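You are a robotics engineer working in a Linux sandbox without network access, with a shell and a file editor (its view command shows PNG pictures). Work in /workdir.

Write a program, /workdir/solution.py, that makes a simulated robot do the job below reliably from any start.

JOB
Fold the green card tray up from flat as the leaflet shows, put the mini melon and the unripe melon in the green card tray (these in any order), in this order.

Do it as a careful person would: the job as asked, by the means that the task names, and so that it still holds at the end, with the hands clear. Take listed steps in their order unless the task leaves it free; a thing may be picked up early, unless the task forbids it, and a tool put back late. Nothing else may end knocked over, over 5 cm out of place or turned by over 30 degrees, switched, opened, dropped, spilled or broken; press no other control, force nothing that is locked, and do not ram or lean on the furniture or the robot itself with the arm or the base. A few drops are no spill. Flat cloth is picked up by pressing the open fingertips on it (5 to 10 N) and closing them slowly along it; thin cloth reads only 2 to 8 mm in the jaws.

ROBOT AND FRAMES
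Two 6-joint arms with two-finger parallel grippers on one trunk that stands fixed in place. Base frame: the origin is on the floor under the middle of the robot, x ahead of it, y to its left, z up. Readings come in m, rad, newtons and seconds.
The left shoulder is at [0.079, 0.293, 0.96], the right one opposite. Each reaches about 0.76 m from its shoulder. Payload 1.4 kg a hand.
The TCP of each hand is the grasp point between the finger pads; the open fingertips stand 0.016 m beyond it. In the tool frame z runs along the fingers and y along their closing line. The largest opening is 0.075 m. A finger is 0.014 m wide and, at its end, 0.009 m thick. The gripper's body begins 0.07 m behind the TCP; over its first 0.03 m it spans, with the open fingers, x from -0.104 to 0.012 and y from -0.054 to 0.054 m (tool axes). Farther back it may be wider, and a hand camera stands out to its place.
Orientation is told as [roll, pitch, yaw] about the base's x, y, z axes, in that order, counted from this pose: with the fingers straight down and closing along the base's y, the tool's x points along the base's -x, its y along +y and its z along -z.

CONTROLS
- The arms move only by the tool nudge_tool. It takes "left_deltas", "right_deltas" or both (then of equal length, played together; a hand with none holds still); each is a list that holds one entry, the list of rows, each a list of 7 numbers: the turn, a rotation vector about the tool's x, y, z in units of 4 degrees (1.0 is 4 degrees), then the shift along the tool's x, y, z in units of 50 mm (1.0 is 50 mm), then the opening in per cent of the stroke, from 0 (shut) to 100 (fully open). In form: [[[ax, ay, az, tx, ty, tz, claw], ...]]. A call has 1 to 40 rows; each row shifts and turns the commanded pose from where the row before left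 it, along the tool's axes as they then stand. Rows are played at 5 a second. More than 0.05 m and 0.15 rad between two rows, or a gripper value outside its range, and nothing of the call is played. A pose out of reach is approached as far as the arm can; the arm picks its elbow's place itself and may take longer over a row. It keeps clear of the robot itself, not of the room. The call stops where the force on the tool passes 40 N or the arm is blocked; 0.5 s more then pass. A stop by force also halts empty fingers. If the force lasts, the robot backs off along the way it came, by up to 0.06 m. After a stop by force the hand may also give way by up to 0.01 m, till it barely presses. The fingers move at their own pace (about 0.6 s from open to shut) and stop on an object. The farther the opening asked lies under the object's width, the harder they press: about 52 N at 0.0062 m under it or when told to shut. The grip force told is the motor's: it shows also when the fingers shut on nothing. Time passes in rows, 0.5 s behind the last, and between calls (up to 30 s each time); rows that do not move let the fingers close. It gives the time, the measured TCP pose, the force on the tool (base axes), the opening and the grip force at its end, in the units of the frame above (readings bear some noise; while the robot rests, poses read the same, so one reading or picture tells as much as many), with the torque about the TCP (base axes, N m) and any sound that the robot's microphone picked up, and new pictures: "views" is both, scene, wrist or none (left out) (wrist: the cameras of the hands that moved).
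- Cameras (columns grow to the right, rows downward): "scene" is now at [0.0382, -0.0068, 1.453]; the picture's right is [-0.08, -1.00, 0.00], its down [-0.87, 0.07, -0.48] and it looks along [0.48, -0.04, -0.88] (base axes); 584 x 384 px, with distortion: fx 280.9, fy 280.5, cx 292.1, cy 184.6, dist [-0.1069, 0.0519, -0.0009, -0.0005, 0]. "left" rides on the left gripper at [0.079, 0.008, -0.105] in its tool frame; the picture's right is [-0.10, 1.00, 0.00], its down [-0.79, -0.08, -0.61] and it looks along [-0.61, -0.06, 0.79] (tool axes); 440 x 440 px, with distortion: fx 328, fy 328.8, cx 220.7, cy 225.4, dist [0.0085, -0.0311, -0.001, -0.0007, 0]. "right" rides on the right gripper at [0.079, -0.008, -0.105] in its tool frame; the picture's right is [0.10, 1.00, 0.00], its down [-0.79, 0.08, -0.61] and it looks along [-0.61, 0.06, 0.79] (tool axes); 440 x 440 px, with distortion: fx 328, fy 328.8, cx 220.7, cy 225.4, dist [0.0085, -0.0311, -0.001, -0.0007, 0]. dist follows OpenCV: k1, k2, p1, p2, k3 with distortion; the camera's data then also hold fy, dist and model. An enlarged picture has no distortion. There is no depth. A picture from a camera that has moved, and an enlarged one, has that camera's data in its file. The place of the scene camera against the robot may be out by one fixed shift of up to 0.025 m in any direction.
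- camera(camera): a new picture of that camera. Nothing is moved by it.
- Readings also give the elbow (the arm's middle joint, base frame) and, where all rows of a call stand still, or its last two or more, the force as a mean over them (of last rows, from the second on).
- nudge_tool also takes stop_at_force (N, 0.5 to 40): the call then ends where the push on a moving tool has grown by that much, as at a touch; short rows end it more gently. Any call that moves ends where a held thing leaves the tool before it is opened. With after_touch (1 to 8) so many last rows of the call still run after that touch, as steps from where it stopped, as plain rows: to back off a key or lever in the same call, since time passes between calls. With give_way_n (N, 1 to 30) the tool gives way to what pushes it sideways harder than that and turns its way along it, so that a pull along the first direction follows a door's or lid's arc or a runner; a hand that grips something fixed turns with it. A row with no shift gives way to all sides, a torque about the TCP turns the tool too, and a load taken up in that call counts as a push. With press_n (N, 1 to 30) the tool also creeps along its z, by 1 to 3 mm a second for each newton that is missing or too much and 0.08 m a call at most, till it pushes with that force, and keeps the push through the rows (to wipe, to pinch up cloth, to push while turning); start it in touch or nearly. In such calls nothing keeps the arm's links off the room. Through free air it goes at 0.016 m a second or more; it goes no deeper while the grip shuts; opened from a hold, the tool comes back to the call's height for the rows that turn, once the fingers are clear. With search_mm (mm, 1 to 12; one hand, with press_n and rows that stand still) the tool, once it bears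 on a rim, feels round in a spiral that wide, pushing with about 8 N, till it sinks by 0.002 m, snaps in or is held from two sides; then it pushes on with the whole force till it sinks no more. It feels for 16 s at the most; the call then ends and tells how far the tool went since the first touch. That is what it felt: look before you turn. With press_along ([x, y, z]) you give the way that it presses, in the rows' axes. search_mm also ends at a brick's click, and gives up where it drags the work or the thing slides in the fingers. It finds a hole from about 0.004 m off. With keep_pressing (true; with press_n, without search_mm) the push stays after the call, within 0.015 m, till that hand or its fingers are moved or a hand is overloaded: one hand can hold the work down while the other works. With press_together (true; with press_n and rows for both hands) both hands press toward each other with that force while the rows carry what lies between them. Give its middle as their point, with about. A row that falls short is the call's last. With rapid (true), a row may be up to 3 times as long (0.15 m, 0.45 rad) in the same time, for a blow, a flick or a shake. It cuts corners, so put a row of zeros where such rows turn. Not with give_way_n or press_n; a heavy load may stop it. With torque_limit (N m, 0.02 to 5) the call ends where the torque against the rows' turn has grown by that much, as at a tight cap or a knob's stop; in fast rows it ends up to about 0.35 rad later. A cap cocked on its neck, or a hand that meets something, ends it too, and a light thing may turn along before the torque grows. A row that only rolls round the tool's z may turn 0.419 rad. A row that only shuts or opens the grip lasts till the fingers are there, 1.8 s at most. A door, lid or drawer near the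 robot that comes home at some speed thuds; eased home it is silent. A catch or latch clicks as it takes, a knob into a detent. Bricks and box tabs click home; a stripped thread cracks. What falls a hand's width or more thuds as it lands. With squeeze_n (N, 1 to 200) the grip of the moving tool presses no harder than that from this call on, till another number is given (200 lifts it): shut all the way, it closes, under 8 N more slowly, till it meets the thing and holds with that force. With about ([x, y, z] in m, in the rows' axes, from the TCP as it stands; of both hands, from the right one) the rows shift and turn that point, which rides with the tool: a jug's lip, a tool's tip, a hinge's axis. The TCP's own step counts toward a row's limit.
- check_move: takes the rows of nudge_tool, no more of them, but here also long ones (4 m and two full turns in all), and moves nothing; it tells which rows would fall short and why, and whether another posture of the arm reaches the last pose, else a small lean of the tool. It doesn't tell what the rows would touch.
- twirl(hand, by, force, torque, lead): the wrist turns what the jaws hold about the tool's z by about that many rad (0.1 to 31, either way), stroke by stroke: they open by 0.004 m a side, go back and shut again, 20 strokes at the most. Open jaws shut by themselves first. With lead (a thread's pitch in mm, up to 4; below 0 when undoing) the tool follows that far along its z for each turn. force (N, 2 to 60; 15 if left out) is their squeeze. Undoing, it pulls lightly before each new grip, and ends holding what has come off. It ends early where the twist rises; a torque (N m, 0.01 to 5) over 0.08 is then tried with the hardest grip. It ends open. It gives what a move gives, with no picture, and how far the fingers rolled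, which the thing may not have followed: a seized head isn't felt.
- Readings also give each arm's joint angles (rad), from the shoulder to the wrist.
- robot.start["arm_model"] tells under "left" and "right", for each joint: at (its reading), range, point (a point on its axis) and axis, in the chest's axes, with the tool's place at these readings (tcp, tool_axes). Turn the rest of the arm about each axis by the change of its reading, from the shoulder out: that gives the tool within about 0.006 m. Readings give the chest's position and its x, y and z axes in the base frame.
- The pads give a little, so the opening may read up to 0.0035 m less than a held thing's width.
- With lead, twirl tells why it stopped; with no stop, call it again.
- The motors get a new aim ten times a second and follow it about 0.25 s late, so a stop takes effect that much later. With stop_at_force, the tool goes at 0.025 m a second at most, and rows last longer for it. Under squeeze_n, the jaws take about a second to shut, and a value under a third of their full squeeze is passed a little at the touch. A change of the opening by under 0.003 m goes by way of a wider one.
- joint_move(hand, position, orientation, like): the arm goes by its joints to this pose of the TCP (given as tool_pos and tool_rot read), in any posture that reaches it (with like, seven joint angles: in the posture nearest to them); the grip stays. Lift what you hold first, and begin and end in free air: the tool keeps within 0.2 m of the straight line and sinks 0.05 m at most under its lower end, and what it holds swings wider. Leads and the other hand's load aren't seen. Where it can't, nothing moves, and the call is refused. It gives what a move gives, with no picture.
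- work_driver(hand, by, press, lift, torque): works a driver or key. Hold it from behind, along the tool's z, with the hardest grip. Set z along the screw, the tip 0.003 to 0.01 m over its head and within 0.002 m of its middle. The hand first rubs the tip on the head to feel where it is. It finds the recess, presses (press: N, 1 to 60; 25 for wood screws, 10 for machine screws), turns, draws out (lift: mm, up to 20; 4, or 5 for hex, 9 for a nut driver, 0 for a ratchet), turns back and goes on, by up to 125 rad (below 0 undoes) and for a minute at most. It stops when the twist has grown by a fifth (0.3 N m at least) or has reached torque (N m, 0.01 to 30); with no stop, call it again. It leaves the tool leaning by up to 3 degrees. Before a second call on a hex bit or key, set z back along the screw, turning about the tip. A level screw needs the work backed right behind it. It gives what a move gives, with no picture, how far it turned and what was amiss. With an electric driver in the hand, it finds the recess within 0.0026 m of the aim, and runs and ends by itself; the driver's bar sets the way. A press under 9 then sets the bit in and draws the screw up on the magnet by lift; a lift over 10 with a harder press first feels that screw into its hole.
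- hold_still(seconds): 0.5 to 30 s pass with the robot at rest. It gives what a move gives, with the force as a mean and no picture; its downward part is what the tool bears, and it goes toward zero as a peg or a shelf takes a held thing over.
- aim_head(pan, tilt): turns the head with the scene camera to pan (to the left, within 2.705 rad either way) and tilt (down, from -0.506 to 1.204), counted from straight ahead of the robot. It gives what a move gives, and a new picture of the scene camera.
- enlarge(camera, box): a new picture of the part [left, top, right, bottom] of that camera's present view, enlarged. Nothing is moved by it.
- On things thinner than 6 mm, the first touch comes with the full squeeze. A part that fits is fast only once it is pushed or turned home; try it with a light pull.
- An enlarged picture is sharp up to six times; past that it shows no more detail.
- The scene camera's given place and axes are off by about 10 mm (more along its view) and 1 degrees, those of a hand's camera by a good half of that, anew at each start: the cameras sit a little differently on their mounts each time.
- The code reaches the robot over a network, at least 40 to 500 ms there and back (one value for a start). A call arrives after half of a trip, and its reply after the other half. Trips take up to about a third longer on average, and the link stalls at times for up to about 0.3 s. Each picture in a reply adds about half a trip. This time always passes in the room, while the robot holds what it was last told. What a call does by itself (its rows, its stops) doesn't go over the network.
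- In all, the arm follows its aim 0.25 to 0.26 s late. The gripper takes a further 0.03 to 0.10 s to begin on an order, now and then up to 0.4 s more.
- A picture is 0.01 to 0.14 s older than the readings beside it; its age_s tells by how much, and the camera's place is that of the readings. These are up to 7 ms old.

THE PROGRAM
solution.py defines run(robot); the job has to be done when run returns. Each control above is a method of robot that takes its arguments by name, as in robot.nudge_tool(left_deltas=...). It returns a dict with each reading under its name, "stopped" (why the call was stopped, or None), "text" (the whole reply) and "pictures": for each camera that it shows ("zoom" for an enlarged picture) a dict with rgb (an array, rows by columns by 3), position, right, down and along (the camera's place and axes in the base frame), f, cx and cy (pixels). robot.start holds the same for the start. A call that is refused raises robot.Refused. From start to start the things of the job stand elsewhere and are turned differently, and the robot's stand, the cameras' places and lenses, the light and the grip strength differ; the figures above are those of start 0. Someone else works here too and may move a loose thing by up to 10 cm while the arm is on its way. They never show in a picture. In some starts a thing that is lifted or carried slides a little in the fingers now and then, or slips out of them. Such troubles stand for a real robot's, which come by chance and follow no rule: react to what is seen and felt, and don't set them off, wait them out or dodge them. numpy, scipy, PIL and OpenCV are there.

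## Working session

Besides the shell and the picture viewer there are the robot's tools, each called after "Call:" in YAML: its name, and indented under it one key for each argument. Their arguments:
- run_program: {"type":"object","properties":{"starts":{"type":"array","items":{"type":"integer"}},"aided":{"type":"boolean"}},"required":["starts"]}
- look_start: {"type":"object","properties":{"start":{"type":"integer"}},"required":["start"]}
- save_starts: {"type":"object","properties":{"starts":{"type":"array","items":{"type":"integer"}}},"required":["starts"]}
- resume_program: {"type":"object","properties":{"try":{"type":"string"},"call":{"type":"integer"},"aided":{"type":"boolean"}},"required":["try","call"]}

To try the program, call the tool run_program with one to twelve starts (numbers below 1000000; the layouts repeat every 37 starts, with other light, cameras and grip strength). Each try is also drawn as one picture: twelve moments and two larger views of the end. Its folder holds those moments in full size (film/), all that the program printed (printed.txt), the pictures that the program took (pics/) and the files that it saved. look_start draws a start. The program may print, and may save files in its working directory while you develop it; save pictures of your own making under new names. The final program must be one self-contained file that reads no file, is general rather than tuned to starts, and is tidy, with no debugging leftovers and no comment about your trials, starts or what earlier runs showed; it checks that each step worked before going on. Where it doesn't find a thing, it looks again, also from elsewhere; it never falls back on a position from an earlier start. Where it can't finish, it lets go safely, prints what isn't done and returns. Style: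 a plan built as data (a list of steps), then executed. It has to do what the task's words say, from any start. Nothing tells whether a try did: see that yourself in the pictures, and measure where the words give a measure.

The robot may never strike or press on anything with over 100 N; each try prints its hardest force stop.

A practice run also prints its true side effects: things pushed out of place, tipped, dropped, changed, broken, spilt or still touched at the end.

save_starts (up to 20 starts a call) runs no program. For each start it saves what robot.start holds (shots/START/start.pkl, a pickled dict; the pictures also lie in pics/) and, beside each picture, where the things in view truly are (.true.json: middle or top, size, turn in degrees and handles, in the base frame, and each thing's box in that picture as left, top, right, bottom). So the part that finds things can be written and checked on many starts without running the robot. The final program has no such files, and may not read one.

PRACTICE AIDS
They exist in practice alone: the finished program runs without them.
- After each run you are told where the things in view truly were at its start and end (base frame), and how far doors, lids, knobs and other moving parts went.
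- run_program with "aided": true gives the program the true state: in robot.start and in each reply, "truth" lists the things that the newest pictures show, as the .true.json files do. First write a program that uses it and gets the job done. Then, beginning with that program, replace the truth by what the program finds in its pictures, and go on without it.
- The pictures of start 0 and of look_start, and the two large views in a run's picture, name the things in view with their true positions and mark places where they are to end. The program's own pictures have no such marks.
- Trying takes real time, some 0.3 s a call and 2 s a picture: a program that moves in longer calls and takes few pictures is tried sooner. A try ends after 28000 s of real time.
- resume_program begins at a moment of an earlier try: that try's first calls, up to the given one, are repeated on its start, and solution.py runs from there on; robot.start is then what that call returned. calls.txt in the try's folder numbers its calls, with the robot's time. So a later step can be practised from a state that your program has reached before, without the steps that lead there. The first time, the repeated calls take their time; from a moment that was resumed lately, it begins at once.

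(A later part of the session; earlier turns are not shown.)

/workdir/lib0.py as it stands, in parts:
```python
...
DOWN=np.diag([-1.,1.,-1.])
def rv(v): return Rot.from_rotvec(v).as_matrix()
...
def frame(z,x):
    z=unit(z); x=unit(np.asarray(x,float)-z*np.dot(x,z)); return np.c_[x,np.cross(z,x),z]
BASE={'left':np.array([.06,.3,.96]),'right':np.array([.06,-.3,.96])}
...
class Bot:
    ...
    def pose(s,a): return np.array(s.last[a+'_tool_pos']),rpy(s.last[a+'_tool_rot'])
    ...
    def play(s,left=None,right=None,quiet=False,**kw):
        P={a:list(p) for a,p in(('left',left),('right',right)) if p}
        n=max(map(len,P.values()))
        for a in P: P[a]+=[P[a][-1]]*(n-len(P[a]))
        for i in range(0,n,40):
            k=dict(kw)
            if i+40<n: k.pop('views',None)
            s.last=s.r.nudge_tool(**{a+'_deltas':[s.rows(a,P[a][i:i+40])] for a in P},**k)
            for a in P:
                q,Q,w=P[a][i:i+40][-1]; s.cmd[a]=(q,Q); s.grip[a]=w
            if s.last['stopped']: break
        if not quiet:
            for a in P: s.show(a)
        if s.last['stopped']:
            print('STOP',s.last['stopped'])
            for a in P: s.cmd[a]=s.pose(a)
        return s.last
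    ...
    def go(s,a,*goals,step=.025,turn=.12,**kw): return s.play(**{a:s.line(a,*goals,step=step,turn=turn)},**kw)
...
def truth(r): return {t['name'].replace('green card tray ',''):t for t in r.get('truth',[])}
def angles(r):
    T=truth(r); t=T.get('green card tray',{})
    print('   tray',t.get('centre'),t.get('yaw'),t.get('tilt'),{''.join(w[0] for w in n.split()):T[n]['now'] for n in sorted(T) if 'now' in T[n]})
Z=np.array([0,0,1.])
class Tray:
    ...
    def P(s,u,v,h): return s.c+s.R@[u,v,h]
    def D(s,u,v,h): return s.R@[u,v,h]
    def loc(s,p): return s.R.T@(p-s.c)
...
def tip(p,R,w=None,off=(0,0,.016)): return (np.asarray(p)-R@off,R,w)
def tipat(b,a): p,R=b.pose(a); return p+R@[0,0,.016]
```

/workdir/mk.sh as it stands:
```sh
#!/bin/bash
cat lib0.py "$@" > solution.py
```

View /workdir/v/a.png

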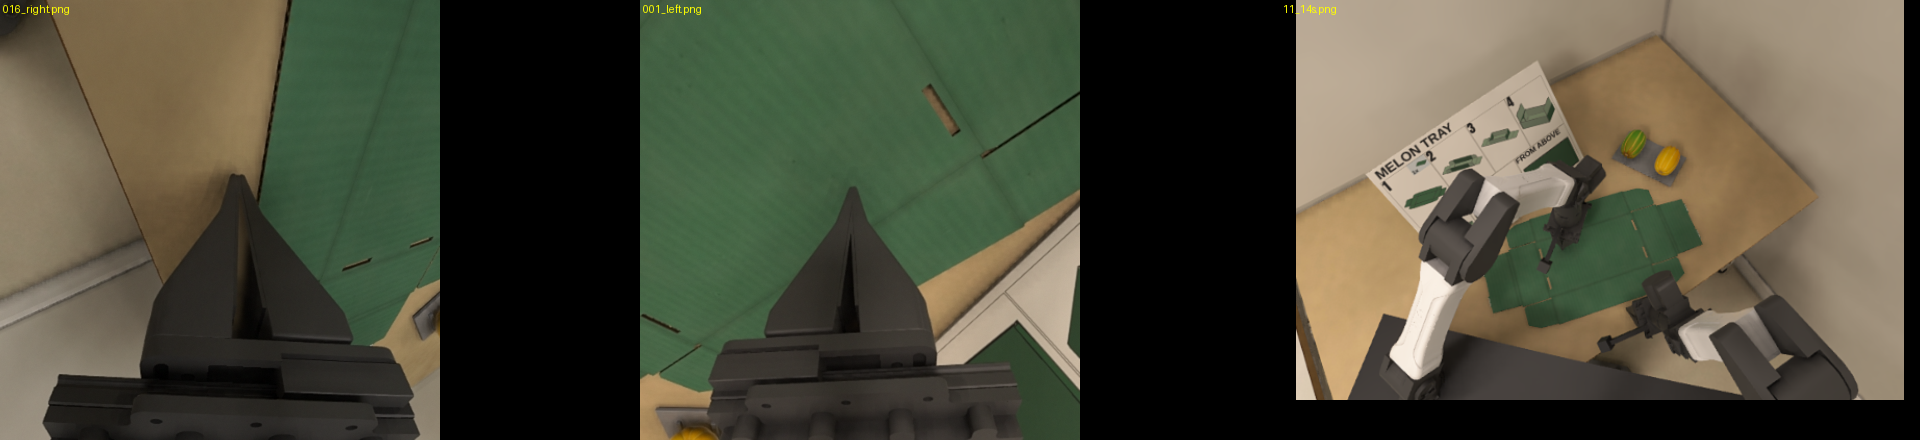

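```bash
cd /workdir; cat > e1.py <<'E'
def rep(b,T,tag,arms=BASE):
    print(tag,f"{b.last['clock']:.1f}",*[f"{a[0]} {(T.loc(tipat(b,a))*1e3).round(1)} F{np.round(T.R.T@b.last[a+'_wrist_force'],1)}" for a in arms])
def run(robot):
    b=Bot(robot); T=Tray([.41,.066],np.radians(-60))
    RL=DOWN; RR=frame(T.D(0,.5,-.866),-T.u)
    b.grip={'left':0,'right':0}
    b.go('left',tip(T.P(-.06,.03,-.01),RL,0),step=.002,stop_at_force=6,quiet=True); rep(b,T,'touch')
    b.play(left=[(*b.cmd['left'],0)]*3,press_n=12,keep_pressing=True,quiet=True); rep(b,T,'press'); print(b.last['text'][:300])
    b.go('right',tip(T.P(.03,-.145,-.01),RR,0),step=.002,stop_at_force=6,quiet=True); rep(b,T,'touch')
    h=T.loc(tipat(b,'right'))[2]
    for v in (-.138,-.134,-.131,-.128):
        b.go('right',tip(T.P(.03,v,h),RR,0),quiet=True,views='wrist')
        rep(b,T,v); angles(b.last)
    for v,k in ((-.127,.003),(-.126,.007),(-.122,.012),(-.115,.018)):
        b.go('right',tip(T.P(.03,v,h+k),RR,0),quiet=True,views='wrist')
        rep(b,T,v); angles(b.last)
E
sed -i 's/^def angles(r):/def angles(r,keys=None):/' lib0.py
python3 - <<'E'
s=open('/workdir/lib0.py').read()
s=s.replace("""{''.join(w[0] for w in n.split()):T[n]['now'] for n in sorted(T) if 'now' in T[n]})""","""' '.join(''.join(w[0] for w in n.split())+'=%d'%T[n]['now'] for n in sorted(T) if abs(T[n].get('now',0))>.5))""")
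s=s.replace("print('STOP',s.last['stopped'])","print('STOP',s.last['stopped'][:110])")
open('/workdir/lib0.py','w').write(s)
E
./mk.sh e1.py
```

```text
(no output)
```

Call:
resume_program:
  try: "runs/006_start21"
  call: 1
  aided: true

```text
start 21: the program ran to its end; ended at 17 s after 11 calls; force stops 2, the hardest at 46 N; side effects: melon tray is still touched; picture: runs/007_start21/film.png
truly, at the start (base frame, m): green card tray middle [0.41, 0.066, 0.741], turned -60.0 degrees; mini melon middle [0.679, -0.071, 0.772], turned -18.0 degrees; green card tray inside top [0.413, 0.068, 0.743], turned -60.0 degrees; unripe melon middle [0.712, 0.023, 0.772], turned 162.0 degrees; green card tray left outer wall middle [0.331, 0.2, 0.741], turned to 0.0 degrees (shut 90.0, open 0.0); green card tray left wall top middle [0.314, 0.23, 0.741], turned to 0.0 degrees (shut 90.0, open 0.0); green card tray left back ear middle [0.419, 0.246, 0.741], turned to 0.0 degrees (shut 90.0, open 0.0); green card tray left inner wall middle [0.297, 0.259, 0.741], turned to 0.0 degrees (shut 90.0, open 0.0); leaflet middle [0.526, 0.331, 0.873], turned -36.0 degrees; green card tray left front ear middle [0.248, 0.146, 0.741], turned to 0.0 degrees (shut 90.0, open 0.0); green card tray right front ear middle [0.4, -0.115, 0.741], turned to 0.0 degrees (shut 90.0, open 0.0); green card tray back wall middle [0.497, 0.116, 0.741], turned to 0.0 degrees (shut 90.0, open 0.0); green card tray front wall middle [0.323, 0.015, 0.741], turned to 0.0 degrees (shut 90.0, open 0.0); green card tray right outer wall middle [0.488, -0.068, 0.741], turned to 0.0 degrees (shut 90.0, open 0.0); green card tray right wall top middle [0.505, -0.098, 0.741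], turned to 0.0 degrees (shut 90.0, open 0.0); green card tray right inner wall middle [0.523, -0.128, 0.741], turned to 0.0 degrees (shut 90.0, open 0.0)
truly, at the end (base frame, m): green card tray middle [0.41, 0.066, 0.741], turned -60.0 degrees; mini melon middle [0.679, -0.071, 0.772], turned -18.0 degrees; green card tray inside top [0.413, 0.068, 0.743], turned -60.0 degrees; unripe melon middle [0.712, 0.023, 0.772], turned 162.0 degrees; green card tray front wall middle [0.323, 0.015, 0.741], turned to 0.0 degrees (shut 90.0, open 0.0); green card tray back wall middle [0.497, 0.116, 0.742], turned to 0.0 degrees (shut 90.0, open 0.0); green card tray left outer wall middle [0.331, 0.2, 0.742], turned to 0.0 degrees (shut 90.0, open 0.0); green card tray left back ear middle [0.419, 0.246, 0.742], turned to 0.0 degrees (shut 90.0, open 0.0); green card tray right front ear middle [0.4, -0.115, 0.742], turned to -0.0 degrees (shut 90.0, open 0.0); green card tray left wall top middle [0.314, 0.23, 0.742], turned to -0.0 degrees (shut 90.0, open 0.0); green card tray left front ear middle [0.248, 0.146, 0.742], turned to 0.0 degrees (shut 90.0, open 0.0); green card tray left inner wall middle [0.297, 0.259, 0.742], turned to -0.0 degrees (shut 90.0, open 0.0); green card tray right outer wall middle [0.488, -0.068, 0.742], turned to 0.0 degrees (shut 90.0, open 0.0); green card tray right wall top middle [0.505, -0.098, 0.742], turned to -0.0 degrees (shut 90.0, open 0.0); green card tray right back ear middle [0.571, -0.015, 0.742], turned to 0.0 degrees (shut 90.0, open 0.0); leaflet middle [0.526, 0.331, 0.873], turned -36.0 degrees
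truly, parts that move: green card tray left outer wall turns from 90 (shut) to 0 (open) degrees: 0 at the start, 0 to 0 on the way, 0 at the end; green card tray left wall top turns from 90 (shut) to 0 (open) degrees: 0 at the start, 0 to 0 on the way, -0 at the end; green card tray left back ear turns from 90 (shut) to 0 (open) degrees: 0 at the start, 0 to 0 on the way, 0 at the end; green card tray left inner wall turns from 90 (shut) to 0 (open) degrees: 0 at the start, 0 to 0 on the way, -0 at the end; green card tray left front ear turns from 90 (shut) to 0 (open) degrees: 0 at the start, 0 to 0 on the way, 0 at the end; green card tray right front ear turns from 90 (shut) to 0 (open) degrees: 0 at the start, 0 to 0 on the way, -0 at the end; green card tray back wall turns from 90 (shut) to 0 (open) degrees: 0 at the start, 0 to 0 on the way, 0 at the end; green card tray front wall turns from 90 (shut) to 0 (open) degrees: 0 at the start, 0 to 0 on the way, 0 at the end
STOP stopped in row 12 (left hand): the force on the tool changed by as much as was asked; the commanded pose now l
touch 6.4 l [-60.4  30.2   3.5] F[-0.4  0.   1.9] r [  28.4 -144.4   19.8] F[-0.3  0.7  0.5]
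press 7.6 l [-60.7  30.1   1.3] F[-0.  -0.4 14.8] r [  28.4 -144.4   19.7] F[-0.7  1.4 -0.2]
clock: 7.6
left_tool_pos: [0.4058, 0.1336, 0.7573]
left_tool_rot: [0.003, 0.003, 0.0]
left_wrist_force: [-0.4, -0.2, 14.8]
left_mean force: [-1.08, 0.44, 11.24]
left_still pressing with: 12
left_ft_torque: [0.06, 0.02, -0.04]
left_gripper_width: 0.0
left_finger_force: 46.1
left_joint angles: [0.403,
STOP stopped in row 9 (right hand): the force on the tool changed by as much as was asked; the commanded pose now l
touch 9.9 l [-60.5  30.    1.5] F[ 1.4  0.6 15.4] r [  28.6 -145.4    7.7] F[ 0.4 -0.8  3.4]
-0.138 10.7 l [-60.6  30.2   1.4] F[ 0.9  0.8 12.9] r [  28.7 -144.5    6.5] F[  4.6 -13.   19.9]
   tray [0.41, 0.066, 0.741] -60.0 0 
-0.134 11.5 l [-60.5  30.3   1.3] F[ 0.8  1.  12.6] r [  27.9 -145.     5.6] F[  7.7 -17.8  30. ]
   tray [0.41, 0.066, 0.741] -60.0 0 
STOP stopped in row 1 (right hand): the force on the tool passed its limit at 43 N (the readings are from after the
-0.131 12.6 l [-60.4  30.5   3.2] F[1.3 0.6 5.4] r [  27.  -142.9    7.2] F[ 2.2 -2.3  5.2]
   tray [0.41, 0.066, 0.741] -60.0 0 
STOP stopped in row 1 (right hand): the force on the tool passed its limit at 46 N (the readings are from after the
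-0.128 13.9 l [-60.3  30.5   3.6] F[-0.9 -0.3  1.8] r [  27.2 -142.7    7.2] F[ 2.5 -4.   7. ]
   tray [0.41, 0.066, 0.741] -60.0 0 
-0.127 14.7 l [-60.3  30.5   3.6] F[ 0.6 -0.4  2.1] r [  30.9 -128.9   11.9] F[-0.2 -1.9  1.7]
   tray [0.41, 0.066, 0.741] -60.0 0 
-0.126 15.5 l [-60.3  30.5   3.7] F[-1.   0.5  1.5] r [  30.2 -127.    15.3] F[-0.4 -0.  -3.1]
   tray [0.41, 0.066, 0.741] -60.0 0 
-0.122 16.3 l [-60.3  30.5   3.7] F[-0.5 -0.1  1.8] r [  31.1 -122.9   20. ] F[ 0.7 -0.3 -2.4]
   tray [0.41, 0.066, 0.741] -60.0 0 
-0.115 17.1 l [-60.3  30.5   3.7] F[-1.2 -0.9  1.1] r [  30.7 -115.9   25.6] F[-0.2  1.  -2.9]
   tray [0.41, 0.066, 0.741] -60.0 0
```

```bash
cd /workdir; cat >> lib0.py <<'E'
def rep(b,T,tag,arms=BASE):
    print(tag,f"{b.last['clock']:.1f}",*[f"{a[0]} {(T.loc(tipat(b,a))*1e3).round(1)} F{np.round(T.R.T@b.last[a+'_wrist_force'],1)}" for a in arms])
E
cat > e1.py <<'E'
def run(robot):
    b=Bot(robot); T=Tray([.41,.066],np.radians(-60))
    RL=DOWN; RR=frame(T.D(0,.5,-.866),-T.u)
    b.grip={'left':0,'right':0}
    b.go('left',tip(T.P(-.06,.03,-.01),RL,0),step=.002,stop_at_force=6,quiet=True); print(b.last['stopped'])
    b.play(left=[(*b.cmd['left'],0)]*3,press_n=12,keep_pressing=True,quiet=True)
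    b.go('right',tip(T.P(.03,-.145,-.01),RR,0),step=.002,stop_at_force=6,quiet=True); rep(b,T,'touch')
    h=T.loc(tipat(b,'right'))[2]
    for dv in (.005,.005,.005,.003):
        b.go('right',(b.cmd['right'][0]+dv*T.v,None,0),step=.002,press_n=1,press_along=list(RR.T@-Z),quiet=True,views='wrist')
        b.cmd['right']=b.pose('right')
        rep(b,T,dv,['right']); angles(b.last)
    for dv,k in ((.002,.003),(.002,.004),(.003,.005),(.006,.006)):
        b.go('right',(b.cmd['right'][0]+T.D(0,dv,k),None,0),step=.002,quiet=True,views='wrist')
        rep(b,T,k,['right']); angles(b.last)
E
./mk.sh e1.py
```

```text
(no output)
```

Call:
resume_program:
  try: "runs/006_start21"
  call: 1
  aided: true

```text
start 21: the program ran to its end; ended at 20 s after 11 calls; force stops 0; side effects: melon tray is still touched; picture: runs/008_start21/film.png
truly, at the start (base frame, m): green card tray middle [0.41, 0.066, 0.741], turned -60.0 degrees; mini melon middle [0.679, -0.071, 0.772], turned -18.0 degrees; green card tray inside top [0.413, 0.068, 0.743], turned -60.0 degrees; unripe melon middle [0.712, 0.023, 0.772], turned 162.0 degrees; green card tray left outer wall middle [0.331, 0.2, 0.741], turned to 0.0 degrees (shut 90.0, open 0.0); green card tray left wall top middle [0.314, 0.23, 0.741], turned to 0.0 degrees (shut 90.0, open 0.0); green card tray left back ear middle [0.419, 0.246, 0.741], turned to 0.0 degrees (shut 90.0, open 0.0); green card tray left inner wall middle [0.297, 0.259, 0.741], turned to 0.0 degrees (shut 90.0, open 0.0); leaflet middle [0.526, 0.331, 0.873], turned -36.0 degrees; green card tray left front ear middle [0.248, 0.146, 0.741], turned to 0.0 degrees (shut 90.0, open 0.0); green card tray right front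 ear middle [0.4, -0.115, 0.741], turned to 0.0 degrees (shut 90.0, open 0.0); green card tray back wall middle [0.497, 0.116, 0.741], turned to 0.0 degrees (shut 90.0, open 0.0); green card tray front wall middle [0.323, 0.015, 0.741], turned to 0.0 degrees (shut 90.0, open 0.0); green card tray right outer wall middle [0.488, -0.068, 0.741], turned to 0.0 degrees (shut 90.0, open 0.0); green card tray right wall top middle [0.505, -0.098, 0.741], turned to 0.0 degrees (shut 90.0, open 0.0); green card tray right inner wall middle [0.523, -0.128, 0.741], turned to 0.0 degrees (shut 90.0, open 0.0)
truly, at the end (base frame, m): green card tray middle [0.41, 0.066, 0.741], turned -60.0 degrees; mini melon middle [0.679, -0.071, 0.772], turned -18.0 degrees; green card tray inside top [0.413, 0.068, 0.743], turned -60.0 degrees; unripe melon middle [0.712, 0.023, 0.772], turned 162.0 degrees; green card tray front wall middle [0.323, 0.015, 0.742], turned to 0.0 degrees (shut 90.0, open 0.0); green card tray back wall middle [0.497, 0.116, 0.741], turned to 0.0 degrees (shut 90.0, open 0.0); green card tray left outer wall middle [0.331, 0.2, 0.741], turned to 0.0 degrees (shut 90.0, open 0.0); green card tray left back ear middle [0.419, 0.246, 0.741], turned to 0.0 degrees (shut 90.0, open 0.0); green card tray right front ear middle [0.4, -0.115, 0.742], turned to -0.0 degrees (shut 90.0, open 0.0); green card tray left wall top middle [0.314, 0.23, 0.742], turned to -0.0 degrees (shut 90.0, open 0.0); green card tray left front ear middle [0.248, 0.146, 0.741], turned to 0.0 degrees (shut 90.0, open 0.0); green card tray left inner wall middle [0.297, 0.259, 0.742], turned to -0.0 degrees (shut 90.0, open 0.0); green card tray right outer wall middle [0.488, -0.068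, 0.742], turned to 0.0 degrees (shut 90.0, open 0.0); green card tray right wall top middle [0.505, -0.098, 0.742], turned to -0.0 degrees (shut 90.0, open 0.0); green card tray right back ear middle [0.571, -0.015, 0.742], turned to 0.0 degrees (shut 90.0, open 0.0); leaflet middle [0.526, 0.331, 0.873], turned -36.0 degrees
truly, parts that move: green card tray left outer wall turns from 90 (shut) to 0 (open) degrees: 0 at the start, 0 to 0 on the way, 0 at the end; green card tray left wall top turns from 90 (shut) to 0 (open) degrees: 0 at the start, 0 to 0 on the way, -0 at the end; green card tray left back ear turns from 90 (shut) to 0 (open) degrees: 0 at the start, 0 to 0 on the way, 0 at the end; green card tray left inner wall turns from 90 (shut) to 0 (open) degrees: 0 at the start, 0 to 0 on the way, -0 at the end; green card tray left front ear turns from 90 (shut) to 0 (open) degrees: 0 at the start, 0 to 0 on the way, 0 at the end; green card tray right front ear turns from 90 (shut) to 0 (open) degrees: 0 at the start, 0 to 0 on the way, -0 at the end; green card tray back wall turns from 90 (shut) to 0 (open) degrees: 0 at the start, 0 to 0 on the way, 0 at the end; green card tray front wall turns from 90 (shut) to 0 (open) degrees: 0 at the start, 0 to 0 on the way, 0 at the end
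STOP stopped in row 12 (left hand): the force on the tool changed by as much as was asked; the commanded pose now l
stopped in row 12 (left hand): the force on the tool changed by as much as was asked; the commanded pose now lies on the row's line, as far along as the tool got
STOP stopped in row 9 (right hand): the force on the tool changed by as much as was asked; the commanded pose now l
touch 10.0 l [-60.4  30.    1.5] F[-0.  -0.2 14.6] r [  28.4 -145.7    7.7] F[-0.5 -0.5  2.4]
0.005 11.2 r [  28.8 -144.8    7.6] F[ 0.7 -4.9  2.9]
   tray [0.41, 0.066, 0.741] -60.0 0 
0.005 12.4 r [  29.6 -144.4    7.3] F[ 1.1 -7.   5.6]
   tray [0.41, 0.066, 0.741] -60.0 0 
0.005 13.7 r [  27.8 -132.8   13.5] F[ 0.6 -1.7  2.4]
   tray [0.41, 0.066, 0.741] -60.0 0 
0.003 14.8 r [  28.  -128.3   12.9] F[ 0.1 -1.1  1.1]
   tray [0.41, 0.066, 0.741] -60.0 0 
0.003 15.8 r [  28.1 -124.6   15.5] F[-0.6 -0.2 -3.7]
   tray [0.41, 0.066, 0.741] -60.0 0 
0.004 17.0 r [  28.5 -123.1   18.9] F[-0.4  0.  -3. ]
   tray [0.41, 0.066, 0.741] -60.0 0 
0.005 18.2 r [  28.5 -120.6   24.3] F[ 0.7 -0.3 -2.6]
   tray [0.41, 0.066, 0.741] -60.0 0 
0.006 19.8 r [  27.7 -114.4   29.3] F[-0.2  1.  -2.9]
   tray [0.41, 0.066, 0.741] -60.0 0
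```

```bash
cd /workdir; cat > e1.py <<'E'
def run(robot):
    b=Bot(robot); T=Tray([.41,.066],np.radians(-60))
    RL=DOWN; RR=frame(T.D(0,.5,-.866),-T.u)
    b.grip={'left':0,'right':0}
    b.go('left',tip(T.P(-.06,.03,-.01),RL,0),step=.002,stop_at_force=6,quiet=True)
    b.play(left=[(*b.cmd['left'],0)]*3,press_n=12,keep_pressing=True,quiet=True)
    b.go('right',tip(T.P(.03,-.145,-.01),RR,0),step=.002,stop_at_force=6,quiet=True); rep(b,T,'touch')
    b.go('right',(b.cmd['right'][0]+.002*Z,None,0),quiet=True); rep(b,T,'up',['right'])
    for dv in (.003,)*6:
        b.go('right',(b.cmd['right'][0]+dv*T.v,None,0),step=.002,quiet=True,views='wrist')
        rep(b,T,dv,['right'])
    for dv,k in ((.001,.003),(.002,.004),(.003,.005),(.006,.006)):
        b.go('right',(b.cmd['right'][0]+T.D(0,dv,k),None,0),step=.002,quiet=True,views='wrist')
        rep(b,T,k,['right']); angles(b.last)
E
./mk.sh e1.py
```

```text
(no output)
```

Call:
resume_program:
  try: "runs/006_start21"
  call: 1
  aided: true

```text
start 21: the program ran to its end; ended at 22 s after 14 calls; force stops 0; side effects: melon tray is still touched; picture: runs/009_start21/film.png
truly, at the start (base frame, m): green card tray middle [0.41, 0.066, 0.741], turned -60.0 degrees; mini melon middle [0.679, -0.071, 0.772], turned -18.0 degrees; green card tray inside top [0.413, 0.068, 0.743], turned -60.0 degrees; unripe melon middle [0.712, 0.023, 0.772], turned 162.0 degrees; green card tray left outer wall middle [0.331, 0.2, 0.741], turned to 0.0 degrees (shut 90.0, open 0.0); green card tray left wall top middle [0.314, 0.23, 0.741], turned to 0.0 degrees (shut 90.0, open 0.0); green card tray left back ear middle [0.419, 0.246, 0.741], turned to 0.0 degrees (shut 90.0, open 0.0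); green card tray left inner wall middle [0.297, 0.259, 0.741], turned to 0.0 degrees (shut 90.0, open 0.0); leaflet middle [0.526, 0.331, 0.873], turned -36.0 degrees; green card tray left front ear middle [0.248, 0.146, 0.741], turned to 0.0 degrees (shut 90.0, open 0.0); green card tray right front ear middle [0.4, -0.115, 0.741], turned to 0.0 degrees (shut 90.0, open 0.0); green card tray back wall middle [0.497, 0.116, 0.741], turned to 0.0 degrees (shut 90.0, open 0.0); green card tray front wall middle [0.323, 0.015, 0.741], turned to 0.0 degrees (shut 90.0, open 0.0); green card tray right outer wall middle [0.488, -0.068, 0.741], turned to 0.0 degrees (shut 90.0, open 0.0); green card tray right wall top middle [0.505, -0.098, 0.741], turned to 0.0 degrees (shut 90.0, open 0.0); green card tray right inner wall middle [0.523, -0.128, 0.741], turned to 0.0 degrees (shut 90.0, open 0.0)
truly, at the end (base frame, m): green card tray middle [0.41, 0.066, 0.741], turned -60.0 degrees; mini melon middle [0.679, -0.071, 0.772], turned -18.0 degrees; green card tray inside top [0.413, 0.068, 0.743], turned -60.0 degrees; unripe melon middle [0.712, 0.023, 0.772], turned 162.0 degrees; green card tray front wall middle [0.323, 0.015, 0.742], turned to 0.0 degrees (shut 90.0, open 0.0); green card tray back wall middle [0.496, 0.116, 0.741], turned to 0.0 degrees (shut 90.0, open 0.0); green card tray left outer wall middle [0.331, 0.2, 0.741], turned to 0.0 degrees (shut 90.0, open 0.0); green card tray left back ear middle [0.419, 0.246, 0.741], turned to 0.0 degrees (shut 90.0, open 0.0); green card tray right front ear middle [0.4, -0.115, 0.742], turned to -0.0 degrees (shut 90.0, open 0.0); green card tray left wall top middle [0.314, 0.23, 0.742], turned to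 -0.0 degrees (shut 90.0, open 0.0); green card tray left front ear middle [0.248, 0.146, 0.741], turned to 0.0 degrees (shut 90.0, open 0.0); green card tray left inner wall middle [0.297, 0.259, 0.742], turned to -0.0 degrees (shut 90.0, open 0.0); green card tray right outer wall middle [0.488, -0.068, 0.742], turned to 0.0 degrees (shut 90.0, open 0.0); green card tray right wall top middle [0.505, -0.098, 0.742], turned to -0.0 degrees (shut 90.0, open 0.0); green card tray right back ear middle [0.571, -0.015, 0.742], turned to 0.0 degrees (shut 90.0, open 0.0); leaflet middle [0.526, 0.331, 0.873], turned -36.0 degrees
truly, parts that move: green card tray left outer wall turns from 90 (shut) to 0 (open) degrees: 0 at the start, 0 to 0 on the way, 0 at the end; green card tray left wall top turns from 90 (shut) to 0 (open) degrees: 0 at the start, 0 to 0 on the way, -0 at the end; green card tray left back ear turns from 90 (shut) to 0 (open) degrees: 0 at the start, 0 to 0 on the way, 0 at the end; green card tray left inner wall turns from 90 (shut) to 0 (open) degrees: 0 at the start, 0 to 0 on the way, -0 at the end; green card tray left front ear turns from 90 (shut) to 0 (open) degrees: 0 at the start, 0 to 0 on the way, 0 at the end; green card tray right front ear turns from 90 (shut) to 0 (open) degrees: 0 at the start, 0 to 0 on the way, -0 at the end; green card tray back wall turns from 90 (shut) to 0 (open) degrees: 0 at the start, 0 to 0 on the way, 0 at the end; green card tray front wall turns from 90 (shut) to 0 (open) degrees: 0 at the start, 0 to 0 on the way, 0 at the end
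STOP stopped in row 12 (left hand): the force on the tool changed by as much as was asked; the commanded pose now l
STOP stopped in row 9 (right hand): the force on the tool changed by as much as was asked; the commanded pose now l
touch 10.0 l [-60.4  30.    1.5] F[-0.  -0.2 14.6] r [  28.4 -145.7    7.7] F[-0.5 -0.5  2.4]
up 10.8 r [  28.3 -145.     9. ] F[-0.3 -0.9 -2.6]
0.003 11.8 r [  29.1 -142.2    9.8] F[ 1.  -1.9  0.6]
0.003 12.8 r [  29.7 -137.    10.8] F[ 0.6 -1.9  1.7]
0.003 13.8 r [  29.6 -134.6   10.5] F[ 0.2 -2.3  2.1]
0.003 14.8 r [  28.6 -131.7   11.1] F[ 1.  -2.4  1.4]
0.003 15.8 r [  29.  -129.5    9.9] F[ 0.2 -2.2  1.8]
0.003 16.9 r [  29.4 -126.6   10.1] F[ 0.2 -1.8  1.5]
0.003 17.9 r [  30.1 -125.5   12.2] F[-1.6 -0.2 -1.8]
   tray [0.41, 0.066, 0.741] -60.0 0 
0.004 19.1 r [  29.8 -122.8   16.1] F[-0.4 -0.7 -3.9]
   tray [0.41, 0.066, 0.741] -60.0 0 
0.005 20.3 r [  29.3 -120.3   21.1] F[-0.9  0.3 -2. ]
   tray [0.41, 0.066, 0.741] -60.0 0 
0.006 21.9 r [  30.4 -113.8   27.6] F[-0.5 -0.1 -2.1]
   tray [0.41, 0.066, 0.741] -60.0 0
```

```bash
cd /workdir; cat > crop.py <<'E'
import sys
from PIL import Image,ImageDraw
out,cols,sc,box=sys.argv[1],int(sys.argv[2]),float(sys.argv[3]),tuple(map(int,sys.argv[4].split(',')))
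fs=sys.argv[5:];w,h=int((box[2]-box[0])*sc),int((box[3]-box[1])*sc)
W=Image.new('RGB',(w*cols,h*((len(fs)+cols-1)//cols)))
for j,f in enumerate(fs):
    im=Image.open(f).convert('RGB').crop(box).resize((w,h),Image.LANCZOS).point(lambda x:int(255*(x/255)**.7)); ImageDraw.Draw(im).text((3,3),f.split('/')[-1],fill=(255,255,0)); W.paste(im,(w*(j%cols),h*(j//cols)))
W.save(out)
E
python3 crop.py v/a.png 6 2 185,125,295,235 $(ls runs/009_start21/pics/*right.png | tail -10 | head -6)
```

```text
(no output)
```

View /workdir/v/a.png

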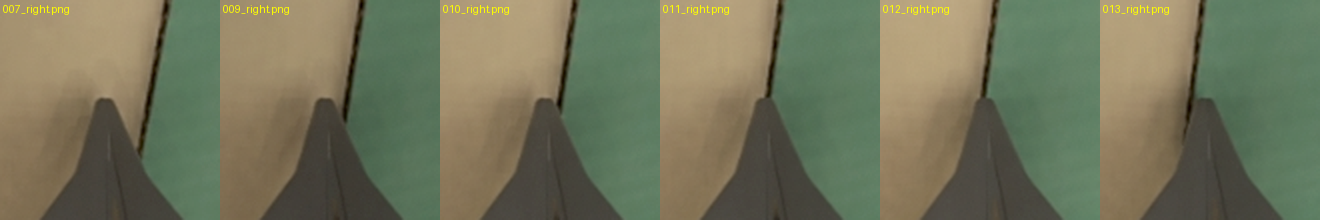

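```bash
cd /workdir
cat > e1.py <<'E'
def run(robot):
    b=Bot(robot); T=Tray([.41,.066],np.radians(-60))
    RL=DOWN
    b.grip={'left':0,'right':0}
    b.go('left',tip(T.P(-.06,.03,-.01),RL,0),step=.002,stop_at_force=6,quiet=True)
    b.play(left=[(*b.cmd['left'],0)]*3,press_n=12,keep_pressing=True,quiet=True)
    for name,t,w in (('closed0',0,0),('pad0',0,.04),('pad20',.35,.04)):
        RR=frame(T.D(0,np.sin(t),-np.cos(t)),-T.u); s=-np.sign(RR[:,1]@T.v); off=(0,s*w/2,.016)
        loc=lambda:T.loc(b.pose('right')[0]+b.pose('right')[1]@off)
        b.go('right',tip(T.P(.03,-.16,.05),RR,w,off),tip(T.P(.03,-.145,.02),RR,w,off),quiet=True)
        if w and not t: # both tips at one height: the front one would land on the card
            RR=rv(T.u*.12)@RR
            b.go('right',tip(T.P(.03,-.145,.02),RR,w,off),quiet=True)
        b.go('right',tip(T.P(.03,-.145,-.01),RR,w,off),step=.002,stop_at_force=6,quiet=True); print(name,'touch',loc()*1e3)
        b.go('right',(b.cmd['right'][0]+.001*Z,None,w),quiet=True)
        for dv in (.006,.006,.004,.003):
            b.go('right',(b.cmd['right'][0]+dv*T.v,None,w),step=.002,quiet=True)
            print('  ',(loc()*1e3).round(1),(T.R.T@b.last['right_wrist_force']).round(1))
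        robot.camera(camera='right')
        for dv,k in ((.001,.005),(.003,.008)):
            b.go('right',(b.cmd['right'][0]+T.D(0,dv,k),None,w),step=.002,quiet=True,views='wrist')
            print('  ',(loc()*1e3).round(1),(T.R.T@b.last['right_wrist_force']).round(1),truth(b.last).get('front wall',{}).get('now'))
        b.go('right',(b.cmd['right'][0]-.03*T.v,None,w),quiet=True)
E
sed -i "s/print('STOP',s.last\['stopped'\]\[:110\])/'as was asked' in s.last['stopped'] or print('STOP',s.last['stopped'][:110])/" lib0.py
./mk.sh e1.py
```

```text
(no output)
```

Call:
resume_program:
  try: "runs/006_start21"
  call: 1
  aided: true

```text
start 21: the program ran to its end; ended at 51 s after 36 calls; force stops 0; side effects: melon tray is still touched; picture: runs/010_start21/film.png
truly, at the start (base frame, m): green card tray middle [0.41, 0.066, 0.741], turned -60.0 degrees; mini melon middle [0.679, -0.071, 0.772], turned -18.0 degrees; green card tray inside top [0.413, 0.068, 0.743], turned -60.0 degrees; unripe melon middle [0.712, 0.023, 0.772], turned 162.0 degrees; green card tray left outer wall middle [0.331, 0.2, 0.741], turned to 0.0 degrees (shut 90.0, open 0.0); green card tray left wall top middle [0.314, 0.23, 0.741], turned to 0.0 degrees (shut 90.0, open 0.0); green card tray left back ear middle [0.419, 0.246, 0.741], turned to 0.0 degrees (shut 90.0, open 0.0); green card tray left inner wall middle [0.297, 0.259, 0.741], turned to 0.0 degrees (shut 90.0, open 0.0); leaflet middle [0.526, 0.331, 0.873], turned -36.0 degrees; green card tray left front ear middle [0.248, 0.146, 0.741], turned to 0.0 degrees (shut 90.0, open 0.0); green card tray right front ear middle [0.4, -0.115, 0.741], turned to 0.0 degrees (shut 90.0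, open 0.0); green card tray back wall middle [0.497, 0.116, 0.741], turned to 0.0 degrees (shut 90.0, open 0.0); green card tray front wall middle [0.323, 0.015, 0.741], turned to 0.0 degrees (shut 90.0, open 0.0); green card tray right outer wall middle [0.488, -0.068, 0.741], turned to 0.0 degrees (shut 90.0, open 0.0); green card tray right wall top middle [0.505, -0.098, 0.741], turned to 0.0 degrees (shut 90.0, open 0.0); green card tray right inner wall middle [0.523, -0.128, 0.741], turned to 0.0 degrees (shut 90.0, open 0.0)
truly, at the end (base frame, m): green card tray middle [0.41, 0.066, 0.741], turned -60.0 degrees; mini melon middle [0.679, -0.071, 0.772], turned -18.0 degrees; green card tray inside top [0.413, 0.068, 0.743], turned -60.0 degrees; unripe melon middle [0.712, 0.023, 0.772], turned 162.0 degrees; green card tray front wall middle [0.323, 0.015, 0.742], turned to 0.7 degrees (shut 90.0, open 0.0); green card tray back wall middle [0.496, 0.116, 0.741], turned to 0.0 degrees (shut 90.0, open 0.0); green card tray left outer wall middle [0.331, 0.2, 0.741], turned to 0.0 degrees (shut 90.0, open 0.0); green card tray left back ear middle [0.419, 0.246, 0.741], turned to 0.0 degrees (shut 90.0, open 0.0); green card tray right front ear middle [0.4, -0.115, 0.742], turned to -0.0 degrees (shut 90.0, open 0.0); green card tray left wall top middle [0.314, 0.23, 0.742], turned to -0.0 degrees (shut 90.0, open 0.0); green card tray left front ear middle [0.248, 0.146, 0.742], turned to 0.0 degrees (shut 90.0, open 0.0); green card tray left inner wall middle [0.296, 0.259, 0.742], turned to -0.0 degrees (shut 90.0, open 0.0); green card tray right outer wall middle [0.488, -0.068, 0.742], turned to 0.0 degrees (shut 90.0, open 0.0); green card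 tray right wall top middle [0.505, -0.098, 0.742], turned to -0.0 degrees (shut 90.0, open 0.0); green card tray right back ear middle [0.571, -0.015, 0.742], turned to 0.0 degrees (shut 90.0, open 0.0); leaflet middle [0.526, 0.331, 0.873], turned -36.0 degrees
truly, parts that move: green card tray left outer wall turns from 90 (shut) to 0 (open) degrees: 0 at the start, 0 to 0 on the way, 0 at the end; green card tray left wall top turns from 90 (shut) to 0 (open) degrees: 0 at the start, 0 to 0 on the way, -0 at the end; green card tray left back ear turns from 90 (shut) to 0 (open) degrees: 0 at the start, 0 to 0 on the way, 0 at the end; green card tray left inner wall turns from 90 (shut) to 0 (open) degrees: 0 at the start, 0 to 0 on the way, -0 at the end; green card tray left front ear turns from 90 (shut) to 0 (open) degrees: 0 at the start, 0 to 0 on the way, 0 at the end; green card tray right front ear turns from 90 (shut) to 0 (open) degrees: 0 at the start, 0 to 0 on the way, -0 at the end; green card tray back wall turns from 90 (shut) to 0 (open) degrees: 0 at the start, 0 to 0 on the way, 0 at the end; green card tray front wall turns from 90 (shut) to 0 (open) degrees: 0 at the start, 0 to 1.7 on the way, 0.7 at the end
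closed0 touch [  29.0761 -144.7555    0.7001]
   [  29.2 -139.1    1.7] [ 0.8 -2.4  0.2]
   [  29.6 -135.7    1.4] [-0.  -2.9  1.2]
   [  29.6 -135.3    1.7] [ 0.2 -4.5  0.8]
   [  29.9 -135.1    1.6] [ 0.4 -4.7  0.3]
   [  29.9 -134.6    4. ] [-1.5 -3.  -1.5] 1.7
   [  29.4 -125.5   12.6] [-0.5 -0.3 -1.4] 0.8
pad0 touch [  30.76  -144.88     1.321]
   [  30.5 -138.7    1.9] [ 1.5 -4.   1.8]
   [  30.5 -131.4    2.4] [ 0.6 -2.6  0.7]
   [  30.4 -128.4    2.7] [-0.3  0.2  0.2]
   [  30.6 -127.     2. ] [ 1.  -3.3  0.8]
   [  30.4 -126.8    4.8] [-0.8 -0.4 -1.8] 0.8
   [  30.2 -122.7   13.4] [ 0.2 -0.4 -2.5] 0.7
pad20 touch [  29.5267 -145.568     5.0193]
   [  28.9 -137.9    7.2] [ 0.8 -2.  -0.2]
   [  29.8 -132.7    7.1] [ 0.5 -3.2  0.5]
   [  29.9 -129.3    7. ] [ 0.2 -2.6  1.4]
   [  29.6 -124.7    6.9] [-0.3 -3.4  1. ]
   [  30.1 -125.1   11. ] [-0.3  0.4 -2.2] 0.7
   [  29.9 -122.5   19.3] [-0.4 -0.  -1.8] 0.7
```

```bash
cd /workdir; cat > e1.py <<'E'
def run(robot):
    b=Bot(robot); T=Tray([.41,.066],np.radians(-60))
    RL=DOWN
    b.grip={'left':0,'right':0}
    b.go('left',tip(T.P(-.06,.03,-.01),RL,0),step=.002,stop_at_force=6,quiet=True)
    b.play(left=[(*b.cmd['left'],0)]*3,press_n=18,keep_pressing=True,quiet=True)
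    t=.12
    RR=frame(T.D(0,np.sin(t),-np.cos(t)),-T.u)
    b.go('right',tip(T.P(.03,-.16,.05),RR,0),tip(T.P(.03,-.143,.02),RR,0),quiet=True)
    b.go('right',tip(T.P(.03,-.143,-.01),RR,0),step=.002,stop_at_force=6,quiet=True); rep(b,T,'touch',['right'])
    b.go('right',(b.cmd['right'][0]+.001*Z,None,0),quiet=True)
    def st(dv,k,views='wrist'):
        b.go('right',(b.cmd['right'][0]+T.D(0,dv,k),None,0),step=.003,quiet=True,views=views)
        rep(b,T,(T.loc(b.cmd['right'][0]+.016*RR[:,2])*1e3).round(0),['right']); print('     ',np.degrees(Rot.from_matrix(b.pose('right')[1]@RR.T).as_rotvec()@T.u).round(1),truth(b.last).get('front wall',{}).get('now'))
    for dv in (.012,.008,.008): st(dv,0,'none')
    for k in (.003,.003,.004,.005,.005): st(0,k)
    for k in (.005,.005): st(.01,k)
E
./mk.sh e1.py
```

```text
(no output)
```

Call:
resume_program:
  try: "runs/006_start21"
  call: 1
  aided: true

```text
start 21: the program ran to its end; ended at 25 s after 15 calls; force stops 0; side effects: melon tray is still touched; picture: runs/011_start21/film.png
truly, at the start (base frame, m): green card tray middle [0.41, 0.066, 0.741], turned -60.0 degrees; mini melon middle [0.679, -0.071, 0.772], turned -18.0 degrees; green card tray inside top [0.413, 0.068, 0.743], turned -60.0 degrees; unripe melon middle [0.712, 0.023, 0.772], turned 162.0 degrees; green card tray left outer wall middle [0.331, 0.2, 0.741], turned to 0.0 degrees (shut 90.0, open 0.0); green card tray left wall top middle [0.314, 0.23, 0.741], turned to 0.0 degrees (shut 90.0, open 0.0); green card tray left back ear middle [0.419, 0.246, 0.741], turned to 0.0 degrees (shut 90.0, open 0.0); green card tray left inner wall middle [0.297, 0.259, 0.741], turned to 0.0 degrees (shut 90.0,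 open 0.0); leaflet middle [0.526, 0.331, 0.873], turned -36.0 degrees; green card tray left front ear middle [0.248, 0.146, 0.741], turned to 0.0 degrees (shut 90.0, open 0.0); green card tray right front ear middle [0.4, -0.115, 0.741], turned to 0.0 degrees (shut 90.0, open 0.0); green card tray back wall middle [0.497, 0.116, 0.741], turned to 0.0 degrees (shut 90.0, open 0.0); green card tray front wall middle [0.323, 0.015, 0.741], turned to 0.0 degrees (shut 90.0, open 0.0); green card tray right outer wall middle [0.488, -0.068, 0.741], turned to 0.0 degrees (shut 90.0, open 0.0); green card tray right wall top middle [0.505, -0.098, 0.741], turned to 0.0 degrees (shut 90.0, open 0.0); green card tray right inner wall middle [0.523, -0.128, 0.741], turned to 0.0 degrees (shut 90.0, open 0.0)
truly, at the end (base frame, m): green card tray middle [0.41, 0.066, 0.741], turned -60.0 degrees; mini melon middle [0.679, -0.071, 0.772], turned -18.0 degrees; green card tray inside top [0.413, 0.068, 0.743], turned -60.0 degrees; unripe melon middle [0.712, 0.023, 0.772], turned 162.0 degrees; green card tray front wall middle [0.323, 0.015, 0.742], turned to 0.2 degrees (shut 90.0, open 0.0); green card tray back wall middle [0.497, 0.117, 0.741], turned to 0.0 degrees (shut 90.0, open 0.0); green card tray left outer wall middle [0.331, 0.2, 0.741], turned to 0.0 degrees (shut 90.0, open 0.0); green card tray left back ear middle [0.419, 0.246, 0.742], turned to 0.0 degrees (shut 90.0, open 0.0); green card tray left wall top middle [0.314, 0.23, 0.742], turned to -0.0 degrees (shut 90.0, open 0.0); green card tray left front ear middle [0.248, 0.146, 0.742], turned to 0.0 degrees (shut 90.0, open 0.0); green card tray right outer wall middle [0.488, -0.068, 0.742],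 turned to 0.0 degrees (shut 90.0, open 0.0); green card tray left inner wall middle [0.296, 0.259, 0.742], turned to -0.0 degrees (shut 90.0, open 0.0); green card tray right wall top middle [0.505, -0.098, 0.742], turned to -0.0 degrees (shut 90.0, open 0.0); green card tray right inner wall middle [0.523, -0.128, 0.742], turned to -0.0 degrees (shut 90.0, open 0.0); green card tray right back ear middle [0.572, -0.015, 0.742], turned to 0.0 degrees (shut 90.0, open 0.0); leaflet middle [0.526, 0.331, 0.873], turned -36.0 degrees
truly, parts that move: green card tray left outer wall turns from 90 (shut) to 0 (open) degrees: 0 at the start, 0 to 0 on the way, 0 at the end; green card tray left wall top turns from 90 (shut) to 0 (open) degrees: 0 at the start, 0 to 0 on the way, -0 at the end; green card tray left back ear turns from 90 (shut) to 0 (open) degrees: 0 at the start, 0 to 0 on the way, 0 at the end; green card tray left inner wall turns from 90 (shut) to 0 (open) degrees: 0 at the start, 0 to 0 on the way, -0 at the end; green card tray left front ear turns from 90 (shut) to 0 (open) degrees: 0 at the start, 0 to 0 on the way, 0 at the end; green card tray right front ear turns from 90 (shut) to 0 (open) degrees: 0 at the start, 0 to 0 on the way, 0 at the end; green card tray back wall turns from 90 (shut) to 0 (open) degrees: 0 at the start, 0 to 0 on the way, 0 at the end; green card tray front wall turns from 90 (shut) to 0 (open) degrees: 0 at the start, 0 to 4.8 on the way, 0.2 at the end
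touch 12.6 r [  29.4 -143.5    1.7] F[0.8 0.1 1.6]
[  29. -131.    3.] 14.7 r [  29.7 -134.8    2.6] F[-0.4 -3.6  0.8]
      -0.5 0.1
[  29. -123.    3.] 15.9 r [  30.  -134.4    1.4] F[ 0.3 -4.7  2.6]
      -2.1 -0.0
[  29. -115.    3.] 17.1 r [  30.3 -133.8    0.9] F[ 1.7 -7.6  2.9]
      -3.7 -0.0
[  29. -115.    6.] 18.1 r [  30.2 -133.6    1.6] F[ 0.4 -5.8 -0.6]
      -3.7 0.3
[  29. -115.    9.] 19.1 r [  30.4 -133.5    3.4] F[-0.6 -3.7 -2.6]
      -3.7 1.3
[  29. -115.   13.] 20.1 r [  30.7 -133.1    7.3] F[-1.  -2.3 -3.7]
      -3.6 4.8
[  29. -115.   18.] 21.1 r [  29.3 -121.7   15.3] F[-0.9 -0.6 -2.2]
      -1.1 0.2
[  29. -115.   23.] 22.1 r [  28.3 -114.8   21.9] F[-0.8  4.3 -1.8]
      -0.0 0.2
[  29. -105.   28.] 23.6 r [  28.7 -104.7   28.9] F[ 0.5 -3.2  1.3]
      0.2 0.2
[ 29. -95.  33.] 25.0 r [ 28.9 -95.   33.1] F[ 0.3 -3.2  0.2]
      0.2 0.2
```

```bash
cd /workdir; cat > e1.py <<'E'
def run(robot):
    b=Bot(robot); T=Tray([.41,.066],np.radians(-60))
    RL=DOWN
    b.grip={'left':0,'right':0}
    b.go('left',tip(T.P(-.06,.03,-.01),RL,0),step=.002,stop_at_force=6,quiet=True)
    b.play(left=[(*b.cmd['left'],0)]*3,press_n=20,keep_pressing=True,quiet=True)
    t=.17
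    RR=frame(T.D(0,np.sin(t),-np.cos(t)),-T.u)
    b.go('right',tip(T.P(.03,-.16,.05),RR,0),tip(T.P(.03,-.143,.02),RR,0),quiet=True)
    b.go('right',tip(T.P(.03,-.143,-.01),RR,0),step=.002,stop_at_force=6,quiet=True); rep(b,T,'touch',['right'])
    b.go('right',(b.cmd['right'][0]+.0005*Z,None,0),quiet=True)
    def st(dv,k,views='wrist',rot=0):
        p,R=b.cmd['right']; 
        b.go('right',tip(p+.016*R[:,2]+T.D(0,dv,k),rv(T.u*rot)@R,0),step=.003,quiet=True,views=views)
        rep(b,T,(T.loc(b.cmd['right'][0]+.016*b.cmd['right'][1][:,2])*1e3).round(0),['right']); print('     ',np.degrees(Rot.from_matrix(b.pose('right')[1]@RR.T).as_rotvec()@T.u).round(1),truth(b.last).get('front wall',{}).get('now'))
    for dv in (.012,.012,.012): st(dv,0,'none')
    for k in (.005,.004,.004,.004,.005): st(0.005,k,rot=.05)
    for k in (.005,.005): st(.01,k)
E
./mk.sh e1.py
```

```text
(no output)
```

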